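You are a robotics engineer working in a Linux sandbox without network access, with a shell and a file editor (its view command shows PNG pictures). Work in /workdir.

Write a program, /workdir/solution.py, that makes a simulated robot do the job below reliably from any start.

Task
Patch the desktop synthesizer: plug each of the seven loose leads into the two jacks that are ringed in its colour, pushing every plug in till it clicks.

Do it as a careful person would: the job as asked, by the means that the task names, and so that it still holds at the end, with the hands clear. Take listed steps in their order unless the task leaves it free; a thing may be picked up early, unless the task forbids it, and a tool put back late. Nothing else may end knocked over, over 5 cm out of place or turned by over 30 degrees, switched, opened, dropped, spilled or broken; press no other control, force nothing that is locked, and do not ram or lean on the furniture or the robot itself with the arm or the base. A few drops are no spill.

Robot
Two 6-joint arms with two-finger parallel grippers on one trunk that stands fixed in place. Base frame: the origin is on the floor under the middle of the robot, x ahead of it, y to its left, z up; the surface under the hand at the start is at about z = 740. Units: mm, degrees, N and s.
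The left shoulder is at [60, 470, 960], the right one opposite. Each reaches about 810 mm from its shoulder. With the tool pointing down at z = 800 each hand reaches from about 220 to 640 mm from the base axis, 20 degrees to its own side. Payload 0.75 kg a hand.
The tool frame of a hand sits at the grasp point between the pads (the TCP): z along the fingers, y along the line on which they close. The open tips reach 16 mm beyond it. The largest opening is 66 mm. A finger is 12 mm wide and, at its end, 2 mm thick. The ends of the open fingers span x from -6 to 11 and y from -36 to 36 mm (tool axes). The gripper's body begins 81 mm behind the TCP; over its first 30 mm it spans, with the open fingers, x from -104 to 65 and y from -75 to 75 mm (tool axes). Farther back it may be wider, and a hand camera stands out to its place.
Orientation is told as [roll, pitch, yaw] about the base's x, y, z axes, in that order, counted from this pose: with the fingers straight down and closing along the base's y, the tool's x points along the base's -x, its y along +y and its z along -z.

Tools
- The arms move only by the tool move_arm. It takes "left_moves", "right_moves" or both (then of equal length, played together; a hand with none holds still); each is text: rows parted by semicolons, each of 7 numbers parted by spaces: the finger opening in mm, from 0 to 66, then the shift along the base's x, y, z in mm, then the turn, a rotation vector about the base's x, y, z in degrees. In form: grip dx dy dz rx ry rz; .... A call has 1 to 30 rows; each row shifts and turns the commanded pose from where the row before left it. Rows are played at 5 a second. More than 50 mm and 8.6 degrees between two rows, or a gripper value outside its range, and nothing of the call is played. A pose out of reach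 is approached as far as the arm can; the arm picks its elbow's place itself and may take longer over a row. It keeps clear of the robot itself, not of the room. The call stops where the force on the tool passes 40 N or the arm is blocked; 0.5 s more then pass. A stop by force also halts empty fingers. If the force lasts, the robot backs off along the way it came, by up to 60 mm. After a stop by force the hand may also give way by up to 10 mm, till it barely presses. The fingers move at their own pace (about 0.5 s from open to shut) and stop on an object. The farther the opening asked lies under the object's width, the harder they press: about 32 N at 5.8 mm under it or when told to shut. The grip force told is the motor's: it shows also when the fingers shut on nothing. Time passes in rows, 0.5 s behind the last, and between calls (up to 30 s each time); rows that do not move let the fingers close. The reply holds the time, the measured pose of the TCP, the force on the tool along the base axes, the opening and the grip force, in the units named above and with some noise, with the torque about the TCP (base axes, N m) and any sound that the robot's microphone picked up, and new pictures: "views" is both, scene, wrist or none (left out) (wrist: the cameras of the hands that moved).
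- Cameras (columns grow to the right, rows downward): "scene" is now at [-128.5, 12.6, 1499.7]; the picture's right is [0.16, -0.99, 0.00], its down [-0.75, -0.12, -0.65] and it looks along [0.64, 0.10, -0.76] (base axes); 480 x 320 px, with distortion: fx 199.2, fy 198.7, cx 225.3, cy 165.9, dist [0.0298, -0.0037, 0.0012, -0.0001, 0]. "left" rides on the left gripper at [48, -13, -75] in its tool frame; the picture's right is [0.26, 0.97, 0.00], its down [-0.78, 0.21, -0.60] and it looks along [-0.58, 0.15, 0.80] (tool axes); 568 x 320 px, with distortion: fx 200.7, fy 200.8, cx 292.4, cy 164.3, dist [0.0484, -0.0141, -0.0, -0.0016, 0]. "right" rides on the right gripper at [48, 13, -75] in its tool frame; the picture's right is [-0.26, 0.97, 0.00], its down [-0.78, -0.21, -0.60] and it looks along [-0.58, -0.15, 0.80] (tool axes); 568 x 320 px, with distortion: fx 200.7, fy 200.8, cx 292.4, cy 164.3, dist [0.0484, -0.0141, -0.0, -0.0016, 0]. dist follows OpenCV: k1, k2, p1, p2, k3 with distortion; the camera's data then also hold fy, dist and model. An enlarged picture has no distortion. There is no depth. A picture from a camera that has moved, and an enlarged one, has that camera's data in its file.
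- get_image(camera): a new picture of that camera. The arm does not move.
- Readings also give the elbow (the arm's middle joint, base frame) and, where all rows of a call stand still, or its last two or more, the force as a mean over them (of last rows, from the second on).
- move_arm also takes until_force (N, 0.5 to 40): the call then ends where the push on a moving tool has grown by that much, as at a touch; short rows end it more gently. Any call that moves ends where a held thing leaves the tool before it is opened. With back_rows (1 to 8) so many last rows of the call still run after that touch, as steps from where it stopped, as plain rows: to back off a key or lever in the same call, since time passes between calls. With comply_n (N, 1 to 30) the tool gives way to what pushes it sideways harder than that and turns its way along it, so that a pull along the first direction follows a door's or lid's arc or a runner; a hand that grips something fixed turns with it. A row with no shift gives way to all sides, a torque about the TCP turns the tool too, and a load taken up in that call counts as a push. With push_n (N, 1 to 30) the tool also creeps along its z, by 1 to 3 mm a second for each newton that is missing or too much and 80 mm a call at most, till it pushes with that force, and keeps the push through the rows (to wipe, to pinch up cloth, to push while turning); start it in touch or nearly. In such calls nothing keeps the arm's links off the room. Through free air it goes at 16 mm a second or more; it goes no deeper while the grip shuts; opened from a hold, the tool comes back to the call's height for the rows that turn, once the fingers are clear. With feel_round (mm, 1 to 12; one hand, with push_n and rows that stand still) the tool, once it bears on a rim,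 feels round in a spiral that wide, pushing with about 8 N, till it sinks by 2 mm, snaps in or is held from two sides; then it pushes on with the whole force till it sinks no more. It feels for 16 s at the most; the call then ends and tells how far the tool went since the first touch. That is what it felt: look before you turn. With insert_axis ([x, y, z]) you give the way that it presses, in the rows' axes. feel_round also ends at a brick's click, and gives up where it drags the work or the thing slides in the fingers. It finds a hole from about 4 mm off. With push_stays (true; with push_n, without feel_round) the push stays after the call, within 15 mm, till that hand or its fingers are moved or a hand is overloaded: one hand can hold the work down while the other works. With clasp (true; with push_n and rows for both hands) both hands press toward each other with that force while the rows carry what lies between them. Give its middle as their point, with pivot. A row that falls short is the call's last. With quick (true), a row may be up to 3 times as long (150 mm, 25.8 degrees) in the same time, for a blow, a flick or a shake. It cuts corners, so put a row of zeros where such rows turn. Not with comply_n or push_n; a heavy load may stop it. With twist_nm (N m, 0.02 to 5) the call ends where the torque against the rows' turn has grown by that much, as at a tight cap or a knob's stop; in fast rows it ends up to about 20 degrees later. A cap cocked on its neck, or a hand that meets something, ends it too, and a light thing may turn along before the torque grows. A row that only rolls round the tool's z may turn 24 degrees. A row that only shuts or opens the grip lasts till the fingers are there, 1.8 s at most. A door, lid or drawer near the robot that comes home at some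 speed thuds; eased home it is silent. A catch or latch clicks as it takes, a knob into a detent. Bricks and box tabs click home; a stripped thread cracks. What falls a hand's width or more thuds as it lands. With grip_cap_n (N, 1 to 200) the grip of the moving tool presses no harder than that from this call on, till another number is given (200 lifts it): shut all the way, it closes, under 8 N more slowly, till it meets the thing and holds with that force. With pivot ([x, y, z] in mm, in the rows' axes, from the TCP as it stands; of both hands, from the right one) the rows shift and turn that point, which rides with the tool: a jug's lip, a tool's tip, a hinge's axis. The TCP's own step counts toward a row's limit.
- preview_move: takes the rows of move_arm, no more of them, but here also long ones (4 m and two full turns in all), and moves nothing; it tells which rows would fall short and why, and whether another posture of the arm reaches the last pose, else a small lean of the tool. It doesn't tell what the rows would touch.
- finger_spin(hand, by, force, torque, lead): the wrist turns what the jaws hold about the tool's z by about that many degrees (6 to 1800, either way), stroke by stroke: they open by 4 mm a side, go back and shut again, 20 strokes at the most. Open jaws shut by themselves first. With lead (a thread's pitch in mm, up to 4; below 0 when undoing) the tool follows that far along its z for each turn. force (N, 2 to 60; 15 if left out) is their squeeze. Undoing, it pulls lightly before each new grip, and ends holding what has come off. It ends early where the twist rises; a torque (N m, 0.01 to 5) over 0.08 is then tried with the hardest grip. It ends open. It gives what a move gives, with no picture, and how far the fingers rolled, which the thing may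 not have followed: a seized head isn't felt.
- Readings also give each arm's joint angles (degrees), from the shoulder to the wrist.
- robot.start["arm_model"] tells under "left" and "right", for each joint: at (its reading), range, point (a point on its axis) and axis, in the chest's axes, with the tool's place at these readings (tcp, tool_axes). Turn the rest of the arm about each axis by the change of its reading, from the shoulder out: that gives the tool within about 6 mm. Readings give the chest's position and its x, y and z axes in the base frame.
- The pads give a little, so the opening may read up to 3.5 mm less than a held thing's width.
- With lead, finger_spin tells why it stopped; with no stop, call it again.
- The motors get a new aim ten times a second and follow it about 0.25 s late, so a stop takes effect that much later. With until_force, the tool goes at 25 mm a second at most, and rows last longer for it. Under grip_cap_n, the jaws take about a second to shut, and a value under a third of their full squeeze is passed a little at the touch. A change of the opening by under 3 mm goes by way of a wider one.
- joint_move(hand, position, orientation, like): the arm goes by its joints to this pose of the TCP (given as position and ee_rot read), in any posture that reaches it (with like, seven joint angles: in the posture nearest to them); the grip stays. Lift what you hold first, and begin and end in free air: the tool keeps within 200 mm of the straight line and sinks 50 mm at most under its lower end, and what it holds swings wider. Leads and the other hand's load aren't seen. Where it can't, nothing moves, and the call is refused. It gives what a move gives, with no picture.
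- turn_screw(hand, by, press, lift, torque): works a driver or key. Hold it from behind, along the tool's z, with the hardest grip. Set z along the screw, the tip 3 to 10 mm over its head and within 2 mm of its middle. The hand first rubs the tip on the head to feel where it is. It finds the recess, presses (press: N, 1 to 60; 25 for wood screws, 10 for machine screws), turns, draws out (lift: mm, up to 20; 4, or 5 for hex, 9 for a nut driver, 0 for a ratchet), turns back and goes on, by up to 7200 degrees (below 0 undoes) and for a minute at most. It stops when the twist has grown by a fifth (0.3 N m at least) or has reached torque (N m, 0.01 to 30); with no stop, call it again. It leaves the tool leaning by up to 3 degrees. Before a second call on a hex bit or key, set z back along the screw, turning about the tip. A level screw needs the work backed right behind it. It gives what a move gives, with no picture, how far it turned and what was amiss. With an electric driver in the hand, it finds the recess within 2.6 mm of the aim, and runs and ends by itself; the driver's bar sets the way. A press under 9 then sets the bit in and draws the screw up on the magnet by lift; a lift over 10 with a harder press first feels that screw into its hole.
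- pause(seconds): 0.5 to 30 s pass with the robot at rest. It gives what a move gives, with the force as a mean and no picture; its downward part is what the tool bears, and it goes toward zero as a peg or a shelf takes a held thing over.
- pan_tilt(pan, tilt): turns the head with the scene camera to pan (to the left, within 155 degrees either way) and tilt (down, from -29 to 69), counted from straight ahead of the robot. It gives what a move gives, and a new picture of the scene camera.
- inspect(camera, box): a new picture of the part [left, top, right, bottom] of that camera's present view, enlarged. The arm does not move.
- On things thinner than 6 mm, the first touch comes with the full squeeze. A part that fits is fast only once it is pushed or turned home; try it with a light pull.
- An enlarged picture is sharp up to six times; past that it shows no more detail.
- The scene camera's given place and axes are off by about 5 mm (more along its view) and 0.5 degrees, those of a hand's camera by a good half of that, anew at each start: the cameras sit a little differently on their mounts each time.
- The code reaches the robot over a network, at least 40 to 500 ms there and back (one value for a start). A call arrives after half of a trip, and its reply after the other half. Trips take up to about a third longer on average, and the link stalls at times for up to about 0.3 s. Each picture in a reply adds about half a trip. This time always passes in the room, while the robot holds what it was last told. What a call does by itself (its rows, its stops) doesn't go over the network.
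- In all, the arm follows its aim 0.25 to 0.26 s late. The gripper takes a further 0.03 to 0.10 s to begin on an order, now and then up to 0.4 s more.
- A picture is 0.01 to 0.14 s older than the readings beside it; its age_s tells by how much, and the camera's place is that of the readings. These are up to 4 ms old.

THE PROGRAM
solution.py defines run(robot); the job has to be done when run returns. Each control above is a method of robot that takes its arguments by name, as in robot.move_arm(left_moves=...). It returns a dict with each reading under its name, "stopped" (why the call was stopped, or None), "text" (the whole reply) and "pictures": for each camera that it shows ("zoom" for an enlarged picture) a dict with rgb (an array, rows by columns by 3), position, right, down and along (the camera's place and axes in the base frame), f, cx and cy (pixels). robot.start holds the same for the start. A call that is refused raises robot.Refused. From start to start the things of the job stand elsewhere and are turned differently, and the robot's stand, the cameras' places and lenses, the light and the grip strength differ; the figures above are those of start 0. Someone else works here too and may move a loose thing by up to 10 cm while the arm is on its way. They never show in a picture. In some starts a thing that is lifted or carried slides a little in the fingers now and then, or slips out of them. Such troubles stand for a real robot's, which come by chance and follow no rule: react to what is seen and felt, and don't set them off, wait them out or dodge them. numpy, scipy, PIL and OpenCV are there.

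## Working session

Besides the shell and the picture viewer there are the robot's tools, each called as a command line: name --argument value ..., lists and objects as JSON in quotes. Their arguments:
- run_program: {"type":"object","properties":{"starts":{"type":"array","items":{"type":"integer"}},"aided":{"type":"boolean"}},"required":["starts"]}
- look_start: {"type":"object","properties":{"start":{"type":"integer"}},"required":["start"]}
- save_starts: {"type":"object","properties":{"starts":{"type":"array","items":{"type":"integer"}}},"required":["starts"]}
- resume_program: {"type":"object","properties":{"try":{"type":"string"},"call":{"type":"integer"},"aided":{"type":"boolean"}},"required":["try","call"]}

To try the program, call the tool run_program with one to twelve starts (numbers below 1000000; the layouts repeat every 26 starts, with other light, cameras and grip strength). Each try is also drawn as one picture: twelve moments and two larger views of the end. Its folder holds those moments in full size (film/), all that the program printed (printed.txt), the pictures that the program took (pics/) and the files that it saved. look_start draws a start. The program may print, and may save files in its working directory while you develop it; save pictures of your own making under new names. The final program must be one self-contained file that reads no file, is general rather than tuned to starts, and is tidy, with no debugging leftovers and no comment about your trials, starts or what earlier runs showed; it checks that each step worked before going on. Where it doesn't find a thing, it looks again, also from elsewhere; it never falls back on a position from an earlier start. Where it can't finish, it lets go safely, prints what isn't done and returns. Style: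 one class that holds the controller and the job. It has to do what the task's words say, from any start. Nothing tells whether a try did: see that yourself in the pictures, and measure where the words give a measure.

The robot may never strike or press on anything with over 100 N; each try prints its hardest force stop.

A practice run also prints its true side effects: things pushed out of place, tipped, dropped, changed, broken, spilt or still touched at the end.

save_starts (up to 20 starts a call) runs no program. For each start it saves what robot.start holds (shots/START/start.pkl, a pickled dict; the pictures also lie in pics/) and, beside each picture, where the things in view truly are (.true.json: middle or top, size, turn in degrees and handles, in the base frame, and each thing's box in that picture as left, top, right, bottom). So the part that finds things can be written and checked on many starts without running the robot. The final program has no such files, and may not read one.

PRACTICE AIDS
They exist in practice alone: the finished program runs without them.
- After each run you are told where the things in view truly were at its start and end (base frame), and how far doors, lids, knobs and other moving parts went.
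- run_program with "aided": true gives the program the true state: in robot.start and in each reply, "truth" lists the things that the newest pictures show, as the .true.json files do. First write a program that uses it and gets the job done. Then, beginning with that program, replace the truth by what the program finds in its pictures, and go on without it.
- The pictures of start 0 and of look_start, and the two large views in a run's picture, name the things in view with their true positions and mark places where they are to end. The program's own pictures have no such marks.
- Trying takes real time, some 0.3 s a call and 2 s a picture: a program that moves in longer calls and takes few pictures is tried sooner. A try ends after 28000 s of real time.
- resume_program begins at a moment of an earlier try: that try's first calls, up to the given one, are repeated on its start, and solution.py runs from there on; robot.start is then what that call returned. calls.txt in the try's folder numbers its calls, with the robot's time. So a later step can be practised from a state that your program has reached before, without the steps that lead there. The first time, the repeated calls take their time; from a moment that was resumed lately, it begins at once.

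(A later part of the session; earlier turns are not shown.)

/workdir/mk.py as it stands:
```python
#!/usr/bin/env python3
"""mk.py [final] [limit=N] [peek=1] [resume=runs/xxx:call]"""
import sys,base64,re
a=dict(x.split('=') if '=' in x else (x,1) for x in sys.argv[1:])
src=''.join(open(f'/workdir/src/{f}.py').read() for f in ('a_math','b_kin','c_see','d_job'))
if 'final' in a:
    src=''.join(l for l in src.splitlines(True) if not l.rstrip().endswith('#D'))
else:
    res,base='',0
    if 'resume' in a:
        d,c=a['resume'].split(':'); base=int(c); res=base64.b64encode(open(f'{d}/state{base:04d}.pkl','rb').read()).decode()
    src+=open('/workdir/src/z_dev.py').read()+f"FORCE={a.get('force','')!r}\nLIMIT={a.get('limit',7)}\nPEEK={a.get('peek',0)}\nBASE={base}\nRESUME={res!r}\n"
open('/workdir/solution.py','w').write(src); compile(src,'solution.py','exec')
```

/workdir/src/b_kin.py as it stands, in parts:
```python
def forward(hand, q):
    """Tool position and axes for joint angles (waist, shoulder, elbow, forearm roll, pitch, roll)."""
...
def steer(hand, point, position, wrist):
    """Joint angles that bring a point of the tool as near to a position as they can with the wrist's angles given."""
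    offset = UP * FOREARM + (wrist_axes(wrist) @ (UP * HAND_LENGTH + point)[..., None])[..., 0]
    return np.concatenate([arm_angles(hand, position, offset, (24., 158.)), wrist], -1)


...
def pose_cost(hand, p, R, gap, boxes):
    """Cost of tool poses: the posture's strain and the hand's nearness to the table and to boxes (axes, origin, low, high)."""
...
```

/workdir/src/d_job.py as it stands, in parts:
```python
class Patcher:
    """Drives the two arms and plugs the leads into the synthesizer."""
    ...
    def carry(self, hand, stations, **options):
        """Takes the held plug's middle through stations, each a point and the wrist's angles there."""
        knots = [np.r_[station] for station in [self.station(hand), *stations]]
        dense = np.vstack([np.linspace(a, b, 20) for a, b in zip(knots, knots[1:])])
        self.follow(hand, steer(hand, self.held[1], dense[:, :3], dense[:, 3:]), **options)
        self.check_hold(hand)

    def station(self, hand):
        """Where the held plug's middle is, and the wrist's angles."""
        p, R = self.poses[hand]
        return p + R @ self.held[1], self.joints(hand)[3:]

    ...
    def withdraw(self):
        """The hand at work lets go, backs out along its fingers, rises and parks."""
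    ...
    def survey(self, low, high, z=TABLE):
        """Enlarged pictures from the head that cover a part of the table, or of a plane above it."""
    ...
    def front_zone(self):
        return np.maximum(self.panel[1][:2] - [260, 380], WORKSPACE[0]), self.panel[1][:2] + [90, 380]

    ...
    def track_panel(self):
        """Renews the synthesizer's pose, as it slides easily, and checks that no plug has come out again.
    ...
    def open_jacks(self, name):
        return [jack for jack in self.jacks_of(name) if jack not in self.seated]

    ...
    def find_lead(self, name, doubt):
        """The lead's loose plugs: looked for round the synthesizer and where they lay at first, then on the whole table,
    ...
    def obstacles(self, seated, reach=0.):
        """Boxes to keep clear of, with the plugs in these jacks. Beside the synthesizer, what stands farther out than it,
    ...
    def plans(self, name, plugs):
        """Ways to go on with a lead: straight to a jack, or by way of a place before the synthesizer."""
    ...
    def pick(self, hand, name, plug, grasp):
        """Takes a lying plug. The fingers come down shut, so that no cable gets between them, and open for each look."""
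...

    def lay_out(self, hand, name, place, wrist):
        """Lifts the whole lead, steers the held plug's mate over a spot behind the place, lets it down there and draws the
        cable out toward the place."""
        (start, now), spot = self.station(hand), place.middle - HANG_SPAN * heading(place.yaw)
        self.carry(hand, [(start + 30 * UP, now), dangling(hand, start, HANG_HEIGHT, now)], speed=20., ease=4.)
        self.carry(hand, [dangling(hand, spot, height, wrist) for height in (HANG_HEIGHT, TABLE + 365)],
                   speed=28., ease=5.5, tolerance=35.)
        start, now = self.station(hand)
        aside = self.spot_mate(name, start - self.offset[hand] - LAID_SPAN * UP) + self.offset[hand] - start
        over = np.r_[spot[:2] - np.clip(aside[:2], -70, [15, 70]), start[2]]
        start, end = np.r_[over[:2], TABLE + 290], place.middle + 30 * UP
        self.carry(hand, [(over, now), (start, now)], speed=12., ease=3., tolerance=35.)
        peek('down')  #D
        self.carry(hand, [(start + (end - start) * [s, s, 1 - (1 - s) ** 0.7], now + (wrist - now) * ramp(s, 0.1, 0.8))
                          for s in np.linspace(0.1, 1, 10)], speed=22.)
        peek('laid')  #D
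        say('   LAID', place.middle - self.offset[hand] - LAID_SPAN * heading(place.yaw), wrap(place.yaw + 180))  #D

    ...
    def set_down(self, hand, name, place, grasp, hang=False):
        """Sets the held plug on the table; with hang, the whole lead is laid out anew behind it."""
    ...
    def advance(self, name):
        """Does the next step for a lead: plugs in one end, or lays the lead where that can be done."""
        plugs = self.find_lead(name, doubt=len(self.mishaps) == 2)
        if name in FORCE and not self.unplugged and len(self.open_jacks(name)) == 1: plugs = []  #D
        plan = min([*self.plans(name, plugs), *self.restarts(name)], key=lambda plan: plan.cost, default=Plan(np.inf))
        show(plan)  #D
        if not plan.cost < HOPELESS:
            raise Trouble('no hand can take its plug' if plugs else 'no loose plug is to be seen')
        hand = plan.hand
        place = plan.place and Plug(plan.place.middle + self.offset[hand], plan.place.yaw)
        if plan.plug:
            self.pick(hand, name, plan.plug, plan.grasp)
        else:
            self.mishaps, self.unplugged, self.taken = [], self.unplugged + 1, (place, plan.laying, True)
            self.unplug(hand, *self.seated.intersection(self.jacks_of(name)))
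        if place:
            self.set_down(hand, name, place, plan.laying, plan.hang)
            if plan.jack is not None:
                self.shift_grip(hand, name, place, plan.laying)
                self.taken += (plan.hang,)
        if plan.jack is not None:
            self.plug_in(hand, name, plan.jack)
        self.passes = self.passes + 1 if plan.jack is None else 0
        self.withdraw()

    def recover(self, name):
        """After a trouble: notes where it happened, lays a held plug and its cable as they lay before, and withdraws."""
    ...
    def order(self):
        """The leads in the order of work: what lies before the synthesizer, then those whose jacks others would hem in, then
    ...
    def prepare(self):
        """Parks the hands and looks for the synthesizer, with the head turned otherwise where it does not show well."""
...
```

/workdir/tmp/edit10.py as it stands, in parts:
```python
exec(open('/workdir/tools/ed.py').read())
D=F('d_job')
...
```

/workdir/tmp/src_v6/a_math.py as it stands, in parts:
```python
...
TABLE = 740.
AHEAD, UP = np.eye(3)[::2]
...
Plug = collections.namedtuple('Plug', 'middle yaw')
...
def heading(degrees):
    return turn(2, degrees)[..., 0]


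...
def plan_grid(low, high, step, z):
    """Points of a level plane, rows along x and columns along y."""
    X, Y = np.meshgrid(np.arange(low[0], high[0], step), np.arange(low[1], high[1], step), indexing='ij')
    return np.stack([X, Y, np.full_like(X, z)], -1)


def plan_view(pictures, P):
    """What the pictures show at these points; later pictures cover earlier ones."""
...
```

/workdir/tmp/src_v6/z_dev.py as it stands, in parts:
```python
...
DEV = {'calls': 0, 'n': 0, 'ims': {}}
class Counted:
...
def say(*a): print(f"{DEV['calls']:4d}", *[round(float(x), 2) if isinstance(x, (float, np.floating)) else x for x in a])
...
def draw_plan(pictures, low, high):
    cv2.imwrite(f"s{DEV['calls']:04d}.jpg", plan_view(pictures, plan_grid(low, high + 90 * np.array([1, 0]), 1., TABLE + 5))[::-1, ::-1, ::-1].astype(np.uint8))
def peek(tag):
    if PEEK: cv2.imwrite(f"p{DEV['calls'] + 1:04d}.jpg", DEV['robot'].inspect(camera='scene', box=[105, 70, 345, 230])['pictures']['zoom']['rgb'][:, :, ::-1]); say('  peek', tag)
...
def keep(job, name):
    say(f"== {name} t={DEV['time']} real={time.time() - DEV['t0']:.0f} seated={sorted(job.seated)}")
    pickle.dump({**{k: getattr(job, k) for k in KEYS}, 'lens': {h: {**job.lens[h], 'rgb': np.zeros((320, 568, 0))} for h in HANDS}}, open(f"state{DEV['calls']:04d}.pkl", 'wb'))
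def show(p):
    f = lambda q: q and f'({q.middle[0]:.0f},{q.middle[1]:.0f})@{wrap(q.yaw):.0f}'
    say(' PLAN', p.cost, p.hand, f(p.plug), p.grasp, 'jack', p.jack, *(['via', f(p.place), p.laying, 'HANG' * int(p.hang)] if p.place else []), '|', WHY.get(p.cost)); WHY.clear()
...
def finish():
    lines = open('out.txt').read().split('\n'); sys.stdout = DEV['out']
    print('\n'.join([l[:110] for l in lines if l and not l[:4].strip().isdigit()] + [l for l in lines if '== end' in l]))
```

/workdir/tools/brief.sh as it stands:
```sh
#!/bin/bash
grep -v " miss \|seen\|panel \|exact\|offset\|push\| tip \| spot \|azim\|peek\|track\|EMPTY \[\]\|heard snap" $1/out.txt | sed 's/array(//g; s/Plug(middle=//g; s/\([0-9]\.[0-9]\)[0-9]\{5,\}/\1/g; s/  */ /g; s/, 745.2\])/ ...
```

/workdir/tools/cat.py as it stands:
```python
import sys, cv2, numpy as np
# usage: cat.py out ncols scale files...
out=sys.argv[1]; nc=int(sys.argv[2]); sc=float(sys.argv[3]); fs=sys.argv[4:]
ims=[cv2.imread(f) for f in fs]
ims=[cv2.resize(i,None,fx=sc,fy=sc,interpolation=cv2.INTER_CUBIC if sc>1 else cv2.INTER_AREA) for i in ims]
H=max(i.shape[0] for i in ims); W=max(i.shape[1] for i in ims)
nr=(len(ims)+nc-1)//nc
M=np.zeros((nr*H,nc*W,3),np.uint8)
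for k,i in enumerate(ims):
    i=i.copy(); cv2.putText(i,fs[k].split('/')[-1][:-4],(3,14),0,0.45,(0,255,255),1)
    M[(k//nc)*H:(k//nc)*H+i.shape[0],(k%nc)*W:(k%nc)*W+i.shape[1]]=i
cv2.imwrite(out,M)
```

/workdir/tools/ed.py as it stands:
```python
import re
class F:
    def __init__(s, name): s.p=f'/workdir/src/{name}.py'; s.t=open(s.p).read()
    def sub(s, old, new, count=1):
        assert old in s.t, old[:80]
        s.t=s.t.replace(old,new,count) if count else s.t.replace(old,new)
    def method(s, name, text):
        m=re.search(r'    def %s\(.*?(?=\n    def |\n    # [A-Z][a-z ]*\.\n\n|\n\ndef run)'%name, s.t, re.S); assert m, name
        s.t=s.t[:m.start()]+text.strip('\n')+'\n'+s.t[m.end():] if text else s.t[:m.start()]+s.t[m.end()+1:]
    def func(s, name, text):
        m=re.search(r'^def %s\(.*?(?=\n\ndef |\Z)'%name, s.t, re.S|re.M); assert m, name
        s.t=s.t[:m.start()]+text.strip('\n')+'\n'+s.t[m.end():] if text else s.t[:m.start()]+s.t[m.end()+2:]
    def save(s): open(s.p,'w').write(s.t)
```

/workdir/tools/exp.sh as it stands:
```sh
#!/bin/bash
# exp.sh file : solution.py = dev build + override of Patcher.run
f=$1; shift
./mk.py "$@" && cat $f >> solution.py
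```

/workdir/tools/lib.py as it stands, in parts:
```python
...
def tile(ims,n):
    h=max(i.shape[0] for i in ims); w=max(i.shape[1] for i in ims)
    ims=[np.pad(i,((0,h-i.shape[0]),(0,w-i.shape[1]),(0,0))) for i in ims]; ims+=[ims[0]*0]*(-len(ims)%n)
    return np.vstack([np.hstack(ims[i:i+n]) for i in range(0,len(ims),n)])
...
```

View /workdir/tmp/a.png

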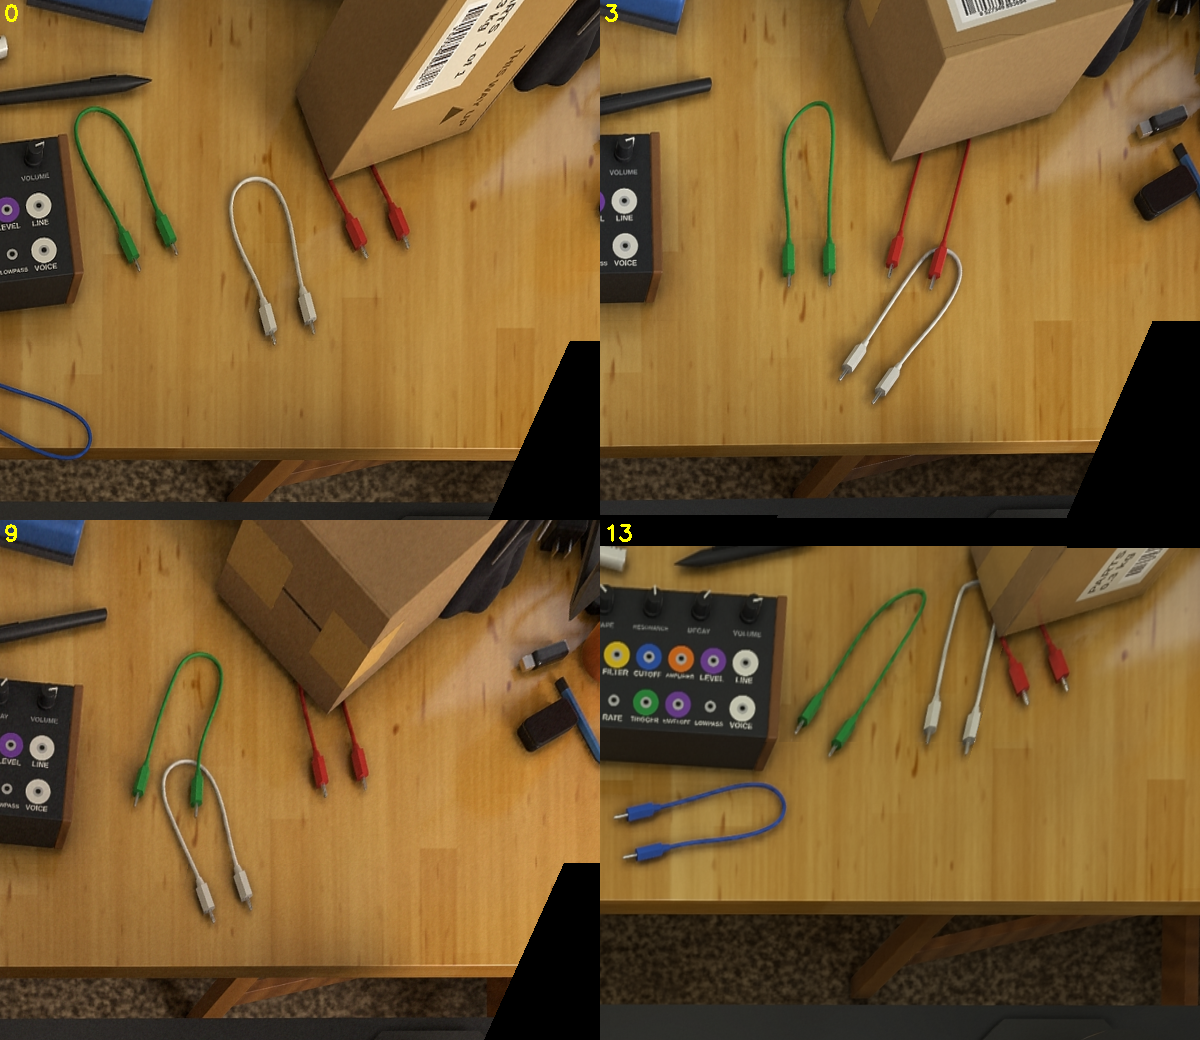

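```bash
cd /workdir && python3 - <<'EOF'
exec(open('/workdir/tools/ed.py').read())
D=F('d_job')
D.sub('''    def lay_out(self, hand, name, place, wrist):
''','''    def draw_out(self, hand):
        """Draws the held plug toward the robot, low over the table and as far as there is room: a thing that stands on the
        cable lets it slide out, whereas a lift would lever that thing."""
        (start, now), way = self.station(hand), heading(self.taken[0].yaw)
        track = start + 20 * UP + np.arange(20, 200, 10)[:, None] * way
        poses = forward(hand, steer(hand, self.held[1], track, np.tile(now, (len(track), 1))))
        free = np.logical_and.accumulate(pose_cost(hand, *poses, 12., self.obstacles(self.seated, 1000.)) < 2)
        say('   DRAW', way, free.sum() * 10 + 10)  #D
        if way[0] < -0.5 and free[5]:
            self.carry(hand, [(track[0], now), (track[free][-1], now)], speed=14.)

    def lay_out(self, hand, name, place, wrist):
''')
D.sub('''            self.pick(hand, name, plan.plug, plan.grasp)
''','''            self.pick(hand, name, plan.plug, plan.grasp)
            if len(self.open_jacks(name)) == 2:
                self.draw_out(hand)
''')
D.save()
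EOF
cat > exp/e33.py <<'EOF'

class Exp(Patcher):
    def shot(self, tag):
        pics = self.survey(np.array([380., -620.]), np.array([690., -250.]))
        cv2.imwrite(f'b{DEV["calls"]:04d}_{tag}.jpg', plan_view(pics, plan_grid((250, -700), (760, -150), 1., TABLE + 3))[::-1, ::-1, ::-1].astype(np.uint8))
    def draw_out(self, hand):
        Patcher.draw_out(self, hand)
        peek('drawn')
    def run(self):
        self.prepare()
        self.names = self.order()
        self.shot('start')
        for name in ('white', 'red'):
            keep(self, name)
            plugs = self.find_lead(name, False)
            plan = min([p for p in self.plans(name, plugs) if p.hang], key=lambda plan: plan.cost)
            show(plan)
            hand = plan.hand
            place = Plug(plan.place.middle + self.offset[hand], plan.place.yaw)
            try:
                self.pick(hand, name, plan.plug, plan.grasp)
                self.draw_out(hand)
                self.set_down(hand, name, place, plan.laying, True)
                self.withdraw()
            except Trouble as t:
                print(name, t); self.recover(name)
            self.shot(name)
        draw_plan(self.track_panel(), *self.front_zone())

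def run(robot):
    robot = Counted(robot)
    Exp(robot).run()
    finish()
EOF
tools/exp.sh exp/e33.py peek=1
```

```text
(no output)
```

run_program --starts '[0,3,9,13]'

```text
start 0: the program ran to its end; ended at 112 s after 85 calls; force stops 1, the hardest at 40 N; side effects: none; picture: runs/033_start0/film.png
truly, at the start (base frame, mm): red jack plug middle [489.0, -483.0, 745.0], turned -162.0 degrees; red jack plug middle [479.0, -442.0, 745.0], turned -123.0 degrees; yellow bay lead middle [266.0, 320.0, 727.0]; yellow jack plug middle [347.0, 301.0, 745.0], turned -32.0 degrees; yellow jack plug middle [330.0, 264.0, 745.0], turned 157.0 degrees; green bay lead middle [554.0, -202.0, 743.0]; green jack plug middle [482.0, -256.0, 745.0], turned -172.0 degrees; green jack plug middle [466.0, -219.0, 745.0], turned -166.0 degrees; blue bay lead middle [296.0, -128.0, 744.0]; blue jack plug middle [310.0, -40.0, 745.0], turned 30.0 degrees; blue jack plug middle [347.0, -54.0, 745.0], turned 44.0 degrees; purple bay lead middle [440.0, 190.0, 743.0]; purple jack plug middle [510.0, 245.0, 745.0], turned 2.0 degrees; purple jack plug middle [527.0, 209.0, 745.0], turned 14.0 degrees; orange bay lead middle [300.0, 429.0, 749.0]; orange jack plug middle [386.0, 405.0, 745.0], turned -62.0 degrees
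truly, at the end (base frame, mm): red bay lead middle [309.0, -21.0, 747.0]; red jack plug middle [346.0, -170.0, 746.0], turned 96.0 degrees; yellow bay lead middle [266.0, 320.0, 727.0]; yellow jack plug middle [347.0, 301.0, 745.0], turned -32.0 degrees; yellow jack plug middle [330.0, 264.0, 745.0], turned 157.0 degrees; green bay lead middle [554.0, -202.0, 743.0]; green jack plug middle [482.0, -256.0, 745.0], turned -172.0 degrees; green jack plug middle [466.0, -219.0, 745.0], turned -166.0 degrees; blue bay lead middle [296.0, -129.0, 744.0]; blue jack plug middle [309.0, -40.0, 745.0], turned 56.0 degrees; blue jack plug middle [347.0, -54.0, 745.0], turned 46.0 degrees; purple bay lead middle [440.0, 190.0, 743.0]; purple jack plug middle [510.0, 245.0, 745.0], turned 2.0 degrees; purple jack plug middle [527.0, 209.0, 745.0], turned 14.0 degrees; orange bay lead middle [300.0, 429.0, 749.0]; orange jack plug middle [386.0, 405.0, 745.0], turned -62.0 degrees

start 3: the program ran to its end; ended at 113 s after 93 calls; force stops 0; side effects: none; picture: runs/033_start3/film.png
truly, at the start (base frame, mm): red bay lead middle [535.0, -437.0, 743.0]; red jack plug middle [444.0, -434.0, 746.0], turned -15.0 degrees; red jack plug middle [456.0, -392.0, 745.0], turned 151.0 degrees; yellow bay lead middle [310.0, 345.0, 750.0]; yellow jack plug middle [400.0, 345.0, 745.0], turned -46.0 degrees; yellow jack plug middle [391.0, 306.0, 745.0], turned -43.0 degrees; green bay lead middle [536.0, -307.0, 750.0]; green jack plug middle [449.0, -328.0, 745.0], turned 148.0 degrees; green jack plug middle [449.0, -288.0, 745.0], turned 150.0 degrees; blue bay lead middle [294.0, 31.0, 744.0]; blue jack plug middle [330.0, 113.0, 745.0], turned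 16.0 degrees; blue jack plug middle [362.0, 90.0, 745.0], turned 29.0 degrees; purple bay lead middle [370.0, 207.0, 743.0]; purple jack plug middle [457.0, 228.0, 745.0], turned -21.0 degrees; purple jack plug middle [458.0, 188.0, 745.0], turned -9.0 degrees; orange bay lead middle [291.0, 458.0, 745.0]
truly, at the end (base frame, mm): red bay lead middle [322.0, 29.0, 749.0]; red jack plug middle [340.0, 180.0, 746.0], turned -104.0 degrees; red jack plug middle [342.0, -121.0, 746.0], turned 89.0 degrees; yellow bay lead middle [310.0, 345.0, 750.0]; yellow jack plug middle [400.0, 345.0, 745.0], turned -46.0 degrees; yellow jack plug middle [391.0, 306.0, 745.0], turned -43.0 degrees; green bay lead middle [536.0, -306.0, 750.0]; green jack plug middle [449.0, -328.0, 745.0], turned 158.0 degrees; green jack plug middle [449.0, -288.0, 745.0], turned 152.0 degrees; blue bay lead middle [294.0, 31.0, 744.0]; blue jack plug middle [330.0, 113.0, 745.0], turned 13.0 degrees; blue jack plug middle [362.0, 90.0, 745.0], turned 29.0 degrees; purple bay lead middle [371.0, 194.0, 743.0]; purple jack plug middle [456.0, 228.0, 745.0], turned -10.0 degrees; purple jack plug middle [458.0, 188.0, 745.0], turned 2.0 degrees; orange bay lead middle [291.0, 458.0, 745.0]

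start 9: the program ran to its end; ended at 86 s after 81 calls; force stops 0; side effects: none; picture: runs/033_start9/film.png
truly, at the start (base frame, mm): red jack plug middle [471.0, -469.0, 745.0], turned -164.0 degrees; red jack plug middle [464.0, -429.0, 745.0], turned -179.0 degrees; yellow bay lead middle [442.0, 265.0, 750.0]; yellow jack plug middle [499.0, 334.0, 745.0], turned 5.0 degrees; yellow jack plug middle [523.0, 302.0, 745.0], turned 6.0 degrees; green bay lead middle [534.0, -297.0, 743.0]; green jack plug middle [444.0, -304.0, 745.0], turned 87.0 degrees; green jack plug middle [454.0, -247.0, 745.0], turned 75.0 degrees; blue bay lead middle [305.0, 25.0, 744.0]; blue jack plug middle [316.0, 114.0, 745.0], turned 32.0 degrees; blue jack plug middle [354.0, 100.0, 745.0], turned 45.0 degrees; purple bay lead middle [254.0, 196.0, 711.0]; purple jack plug middle [325.0, 207.0, 745.0], turned 175.0 degrees; purple jack plug middle [322.0, 167.0, 745.0], turned 176.0 degrees; orange bay lead middle [414.0, 388.0, 751.0]; white bay lead middle [426.0, -305.0, 743.0]
truly, at the end (base frame, mm): red bay lead middle [390.0, -465.0, 743.0]; red jack plug middle [332.0, -495.0, 745.0], turned -156.0 degrees; red jack plug middle [279.0, -471.0, 745.0], turned -175.0 degrees; yellow bay lead middle [442.0, 265.0, 750.0]; yellow jack plug middle [499.0, 334.0, 745.0], turned 5.0 degrees; yellow jack plug middle [523.0, 302.0, 745.0], turned 6.0 degrees; green bay lead middle [285.0, -318.0, 698.0]; green jack plug middle [267.0, -329.0, 565.0], turned -17.0 degrees; green jack plug middle [388.0, -270.0, 745.0], turned -73.0 degrees; blue bay lead middle [305.0, 25.0, 744.0]; blue jack plug middle [316.0, 114.0, 745.0], turned 32.0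 degrees; blue jack plug middle [354.0, 100.0, 745.0], turned 45.0 degrees; purple bay lead middle [254.0, 196.0, 711.0]; purple jack plug middle [325.0, 207.0, 745.0], turned 175.0 degrees; purple jack plug middle [322.0, 167.0, 745.0], turned 176.0 degrees; orange bay lead middle [414.0, 388.0, 751.0]
red the hand is held back

start 13: the program ran to its end; ended at 90 s after 74 calls; force stops 1, the hardest at 40 N; side effects: parcel was pushed out of place; picture: runs/033_start13/film.png
truly, at the start (base frame, mm): red jack plug middle [546.0, -541.0, 745.0], turned -161.0 degrees; red jack plug middle [533.0, -503.0, 745.0], turned -165.0 degrees; yellow bay lead middle [507.0, 222.0, 750.0]; yellow jack plug middle [589.0, 258.0, 745.0], turned -22.0 degrees; yellow jack plug middle [596.0, 218.0, 745.0], turned -21.0 degrees; green bay lead middle [564.0, -361.0, 750.0]; green jack plug middle [480.0, -329.0, 745.0], turned 113.0 degrees; green jack plug middle [503.0, -296.0, 745.0], turned 116.0 degrees; blue bay lead middle [406.0, -219.0, 744.0]; blue jack plug middle [367.0, -138.0, 745.0], turned 65.0 degrees; blue jack plug middle [406.0, -129.0, 745.0], turned 79.0 degrees; purple bay lead middle [415.0, 73.0, 743.0]; purple jack plug middle [483.0, 130.0, 745.0], turned 4.0 degrees; purple jack plug middle [502.0, 95.0, 745.0], turned 16.0 degrees; orange bay lead middle [413.0, 270.0, 751.0]; orange jack plug middle [485.0, 322.0, 745.0], turned -4.0 degrees
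truly, at the end (base frame, mm): red bay lead middle [491.0, -458.0, 745.0]; red jack plug middle [524.0, -548.0, 745.0], turned -74.0 degrees; red jack plug middle [510.0, -525.0, 746.0], turned 6.0 degrees; yellow bay lead middle [507.0, 222.0, 750.0]; yellow jack plug middle [589.0, 258.0, 745.0], turned -22.0 degrees; yellow jack plug middle [596.0, 218.0, 745.0], turned -21.0 degrees; green bay lead middle [564.0, -361.0, 750.0]; green jack plug middle [480.0, -329.0, 745.0], turned 113.0 degrees; green jack plug middle [503.0, -296.0, 745.0], turned 116.0 degrees; blue bay lead middle [406.0, -219.0, 743.0]; blue jack plug middle [367.0, -138.0, 745.0], turned 15.0 degrees; blue jack plug middle [406.0, -129.0, 745.0], turned 66.0 degrees; purple bay lead middle [415.0, 73.0, 743.0]; purple jack plug middle [483.0, 130.0, 745.0], turned 4.0 degrees; purple jack plug middle [502.0, 95.0, 745.0], turned 16.0 degrees; orange bay lead middle [413.0, 270.0, 751.0]
red stopped in row 6 (right hand): the force on the tool passed its limit at 40 N (the readings are from after
```

```bash
cd /workdir; for s in 0 3 9 13; do echo "--- $s"; tools/brief.sh runs/033_start$s 170; done; python3 tools/cat.py tmp/a.png 6 0.48 runs/033_start{0,3,9,13}/b0*.jpg
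```

```text
--- 0
 15 == white t=4.7
 22 PLAN 3.22 right (397,-368)@-162 [ 0 180 12 24] jack 17 via (326,-3)@97 [ 0 180 0 0] HANG | pick 1.6 travel 0.6 lay 0.0 turn 0.0 bare 0.0 move 0.7 pass 1.7 seat 0.2
 31 STOP  2 (right hand):  at 40 N (the reading
 32 DRAW [-0.8 -0.6 0 ] 190
 38 MATE [ 0 -43 0] 0.7
 42 LAID [ 360 -283.7 745.9] -82.95
 48 == red t=62.2
 55 PLAN 7.76 right (485,-455)@-155 [-15 0 0 0] jack None via (348,-177)@-83 [-15 0 0 0] HANG | pick 0.6 travel 0.0 lay 0.0 turn 0.0 bare 0.3 move 4.6 pass 1.8 seat 0.3
 64 DRAW [-0.9 -0.4 0 ] 190
 70 MATE [-7 18 0] 0.68
 74 LAID [314.8 94 743.9] 97.07
--- 3
 21 == white t=5.0
 28 PLAN 1.63 right (336,-387)@144 [ 0 180 0 0] jack 17 via (345,-0)@91 [ 0 180 0 0] HANG | pick 0.2 travel 0.3 lay 0.0 turn 0.0 bare 0.0 move 0.6 pass 1.7 seat 0.2
 37 DRAW [-0.8 0.6 0 ] 120
 42 MATE [-22 -32 0] 0.66
 46 LAID [ 354.7 -275.8 744.1] -88.68
 54 == red t=61.4
 61 PLAN 8.26 right (465,-394)@160 [-35 0 0 0] jack None via (348,-125)@-89 [-35 0 0 0] HANG | pick 0.2 travel 1.0 lay 0.0 turn 0.1 bare 0.1 move 5.4 pass 1.8 seat 0.3
 70 DRAW [-0.9 0.3 0 ] 100
 76 MATE [-25 1 0] 0.67
 80 LAID [342.4 154.1 745.1] 91.32
--- 9
 18 == white t=4.7
 25 PLAN 1.67 right (352,-342)@-160 [ 0 180 0 0] jack 17 via (330,-54)@100 [ 0 180 0 0] HANG | pick 0.1 travel 0.5 lay 0.0 turn 0.0 bare 0.0 move 0.7 pass 1.7 seat 0.2
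 34 DRAW [-0.9 -0.3 0 ] 130
 40 MATE [ -4 -37 0] 0.67
 44 LAID [ 378 -321 744.6] -80.37
 50 == red t=60.2
 57 PLAN 9.08 right (465,-420)@-170 [-15 0 -12 0] jack None via (308,-127)@-95 [-15 0 0 0] HANG | pick 0.7 travel 0.0 lay 0.0 turn 0.4 bare 0.4 move 5.7 pass 1.8 seat 0.3
 66 DRAW [-1 -0.2 0 ] 190
 69 TEXT time: 80.5 | left_position: [357.8, 470.1, 1034.7] | left_ee_rot: [-0.2, -8.8, 0.1] | left_ft_force: [0.8, -0.3, 0.1] | left_wrist_torque: [-0.01, 0.01, 0.05] | 
 70 TEXT time: 81.2 | left_position: [357.8, 470.1, 1034.7] | left_ee_rot: [-0.2, -8.8, 0.1] | left_ft_force: [0.5, 0.5, 0.1] | left_wrist_torque: [0.02, -0.02, 0.03] | l
 72 TEXT time: 83.2 | left_position: [357.8, 470.1, 1034.7] | left_ee_rot: [-0.2, -8.8, 0.1] | left_ft_force: [0.0, 0.4, -0.3] | left_wrist_torque: [-0.03, 0.0, 0.04] | l
 73 TEXT time: 84.0 | left_position: [357.8, 470.1, 1034.7] | left_ee_rot: [-0.2, -8.8, 0.1] | left_ft_force: [0.4, -1.0, -0.5] | left_wrist_torque: [0.02, -0.01, 0.02] |
 74 TEXT time: 84.8 | left_position: [357.8, 470.1, 1034.7] | left_ee_rot: [-0.2, -8.8, 0.1] | left_ft_force: [0.5, -0.6, -0.5] | left_wrist_torque: [-0.02, 0.02, -0.01] 
--- 13
 21 == white t=5.1
 28 PLAN 3.21 right (493,-410)@170 [-15 0 0 0] jack None via (384,-63)@87 [-15 0 0 0] HANG | pick 0.2 travel 0.4 lay 0.0 turn 0.0 bare 0.0 move 0.7 pass 1.7 seat 0.2
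 37 DRAW [-1 0.2 0 ] 190
 43 MATE [-27 13 0] 0.66
 47 LAID [ 365.6 -334.1 744.6] -93.27
 54 == red t=71.0
 61 PLAN 7.65 right (519,-538)@-70 [ 35 180 0 12] jack 11 via (345,-211)@-93 [ 35 180 0 0] HANG | pick 2.7 travel 0.1 lay 0.0 turn 0.0 bare 0.7 move 3.5 pass 1.8 seat 0.3
 63 STOP  6 (right hand):  at 40 N (the reading
red  6 (right hand):  at 40 N 
```

View /workdir/tmp/a.png

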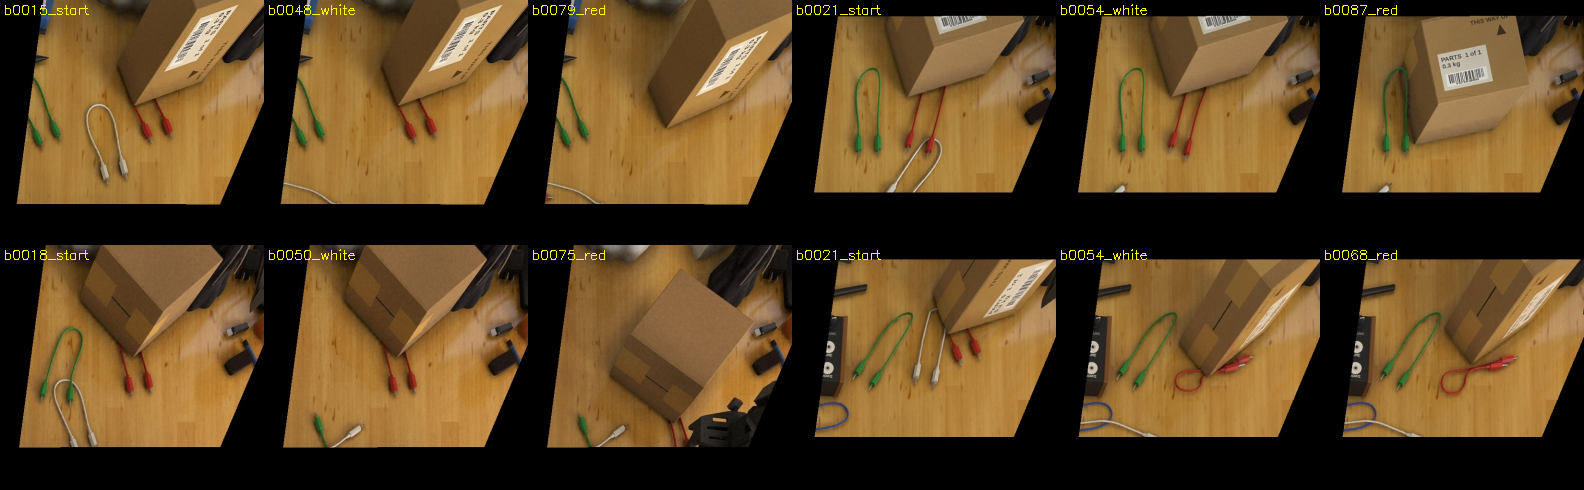

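```bash
cd /workdir && for d in runs/02[0-9]_* runs/032_*; do s=${d##*start}; l=$((s%26)); if [[ $l == 0 || $l == 3 || $l == 9 || $l == 13 ]]; then echo $d layout $l $(grep -c "PLAN" $d/out.txt 2>/dev/null) $(grep "== red" $d/out.txt 2>/dev/null | head -1 | cut -c1-20); fi; done; ls runs/032_start117/film; tools/brief.sh runs/032_start117 170 | sed -n '/== white/,/== green/p' | grep -v "pull\|pop\|TEXT" | head -60
```

```text
runs/020_start0 layout 0 0
runs/021_start0 layout 0 0
runs/021_start3 layout 3 0
runs/022_start0 layout 0 0
runs/023_start0 layout 0 0
runs/024_start0 layout 0 0
runs/024_start3 layout 3 0
runs/025_start0 layout 0 0 314 == red t=363.7
runs/025_start3 layout 3 0 372 == red t=458.4
runs/026_start0 layout 0 18 525 == red t=643.1
runs/026_start9 layout 9 17 516 == red t=603.4
runs/028_start29 layout 3 18 450 == red t=516.8
runs/029_start29 layout 3 1
runs/032_start104 layout 0 24 667 == red t=877.4
runs/032_start117 layout 13 28 732 == red t=960.0
00_0s.png
01_51s.png
02_88s.png
03_153s.png
04_222s.png
05_350s.png
06_487s.png
07_706s.png
08_832s.png
09_1029s.png
10_1204s.png
11_1453s.png
 577 == white t=730.7
 584 PLAN 3.22 right (479,-461)@170 [-15 0 12 0] jack None via (381,-75)@87 [-15 0 0 0] HANG | pick 0.2 reach 0.0 travel 0.3 lay 0.0 turn 0.1 bare 0.0 move 0.7 pass 1.7 s
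 597 MATE [-31 11 0] 0.66
 601 LAID [ 364.9 -349.5 742.5] -92.9
 605 == white t=779.1
 612 PLAN 0.19 right (374,-368)@-70 [ 40 180 0 0] jack 17 | pick 0.0 trail 0.0 seat [0.2 0.3]
 638 == white t=824.9
 644 PLAN 7.96 right None [ 40 180 0 0] jack None via (367,-349)@-93 [ 40 180 0 0] HANG | None
 657 MATE [-12 38 0] 0.65
 661 LAID [381.2 -74.8 745.7] 87.11
 666 == white t=868.4
 673 PLAN 0.37 right (365,-349)@-110 [ 40 180 0 12] jack 17 | pick 0.2 trail 0.0 seat [0.2 0.3]
 699 == white t=914.4
 705 PLAN 1.89 right (381,-70)@120 [ 35 180 0 -24] jack 8 | pick 0.8 trail 0.0 seat [0.9 1.1]
 732 == red t=960.0
 739 PLAN 6.8 right (464,-510)@-153 [ 0 180 12 24] jack 11 via (371,24)@88 [ 0 180 0 0] HANG | pick 3.1 reach 0.0 travel 1.1 lay 0.2 turn 0.2 bare 0.0 move 1.1 pass 3.2 s
 752 MATE [-37 14 0] 0.64
 756 LAID [ 362.4 -252.8 744.5] -92.07
 781 == red t=1038.9
 787 PLAN 2.99 right (379,-207)@-150 [ 0 180 0 0] jack 0 via (380,-151)@-77 [ 0 180 0 0] | pick 0.1 reach 0.0 travel 0.1 lay 0.0 turn 0.0 bare 0.0 move 1.1 pass 2.6 seat 
 822 == green t=1097.1
```

```bash
cd /workdir && python3 - <<'EOF'
import cv2,numpy as np,glob
im=cv2.imread('runs/032_start117/film/00_0s.png'); print(im.shape)
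rows=[]
for r in ('025_start0','026_start0','032_start104','025_start3','028_start29','026_start9','032_start117'):
    f=sorted(glob.glob(f'runs/{r}/film/*.png')); a,b=cv2.imread(f[0]),cv2.imread(f[-1])
    g=lambda x:cv2.cvtColor(x,cv2.COLOR_BGR2GRAY)
    m=np.dstack([g(a),g(a),g(b)]); cv2.putText(m,r,(4,20),0,0.6,(0,255,255),2); rows.append(m)
rows.append(cv2.imread(sorted(glob.glob('runs/032_start117/film/*.png'))[-1]))
cv2.imwrite('tmp/a.png',np.vstack([np.hstack(rows[:4]),np.hstack(rows[4:])]))
print(rows[0].shape)
EOF
```

```text
(400, 640, 3)
(400, 640, 3)
```

View /workdir/tmp/a.png

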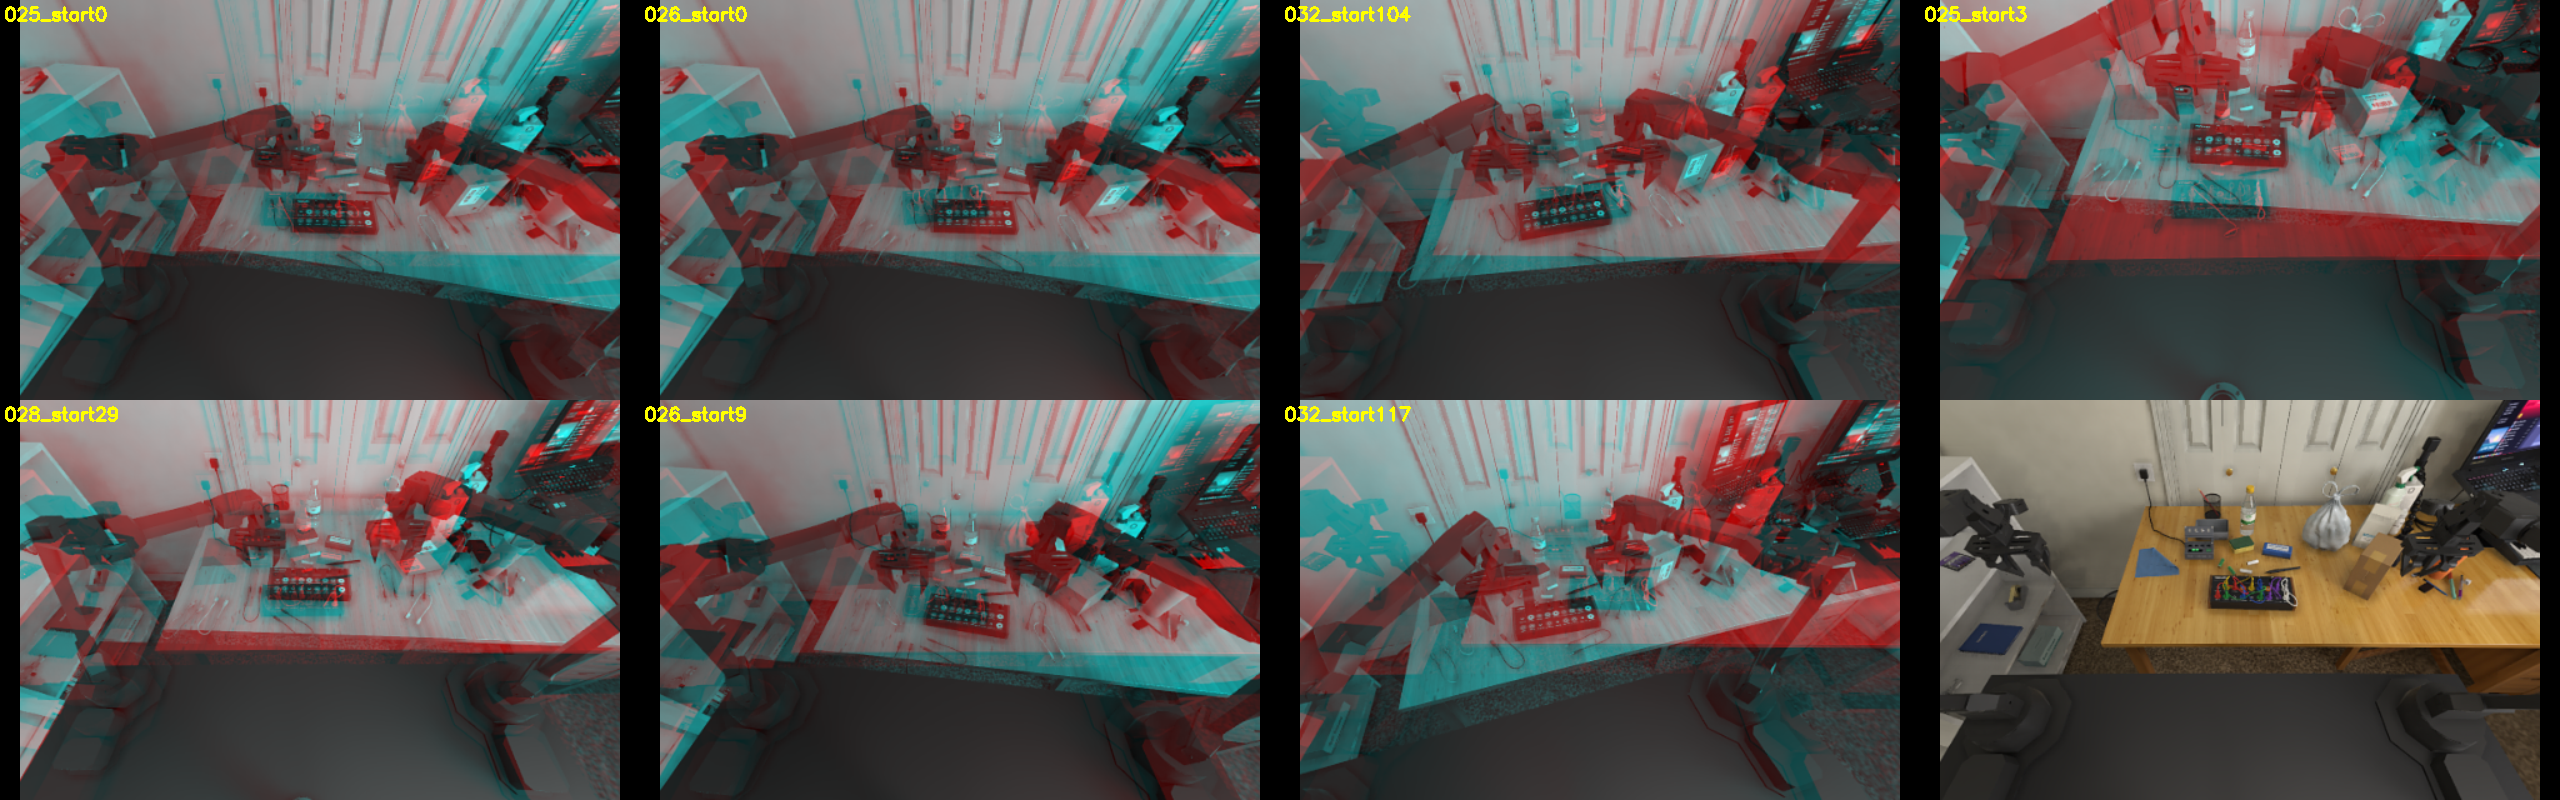

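```bash
cd /workdir && python3 - <<'EOF'
import cv2,numpy as np,glob
rows=[]
for r in ('026_start0','032_start104','025_start3','028_start29','026_start9','032_start117'):
    f=sorted(glob.glob(f'runs/{r}/film/*.png')); 
    fs=[cv2.imread(x)[90:250,380:560] for x in f[1:]]
    m=np.hstack([fs[k] for k in (0,1,2,3,6,7,8,9,10)]); m=m.copy(); cv2.putText(m,r,(4,14),0,0.5,(0,255,255),1); rows.append(m)
cv2.imwrite('tmp/a.png',np.vstack(rows))
EOF
```

```text
(no output)
```

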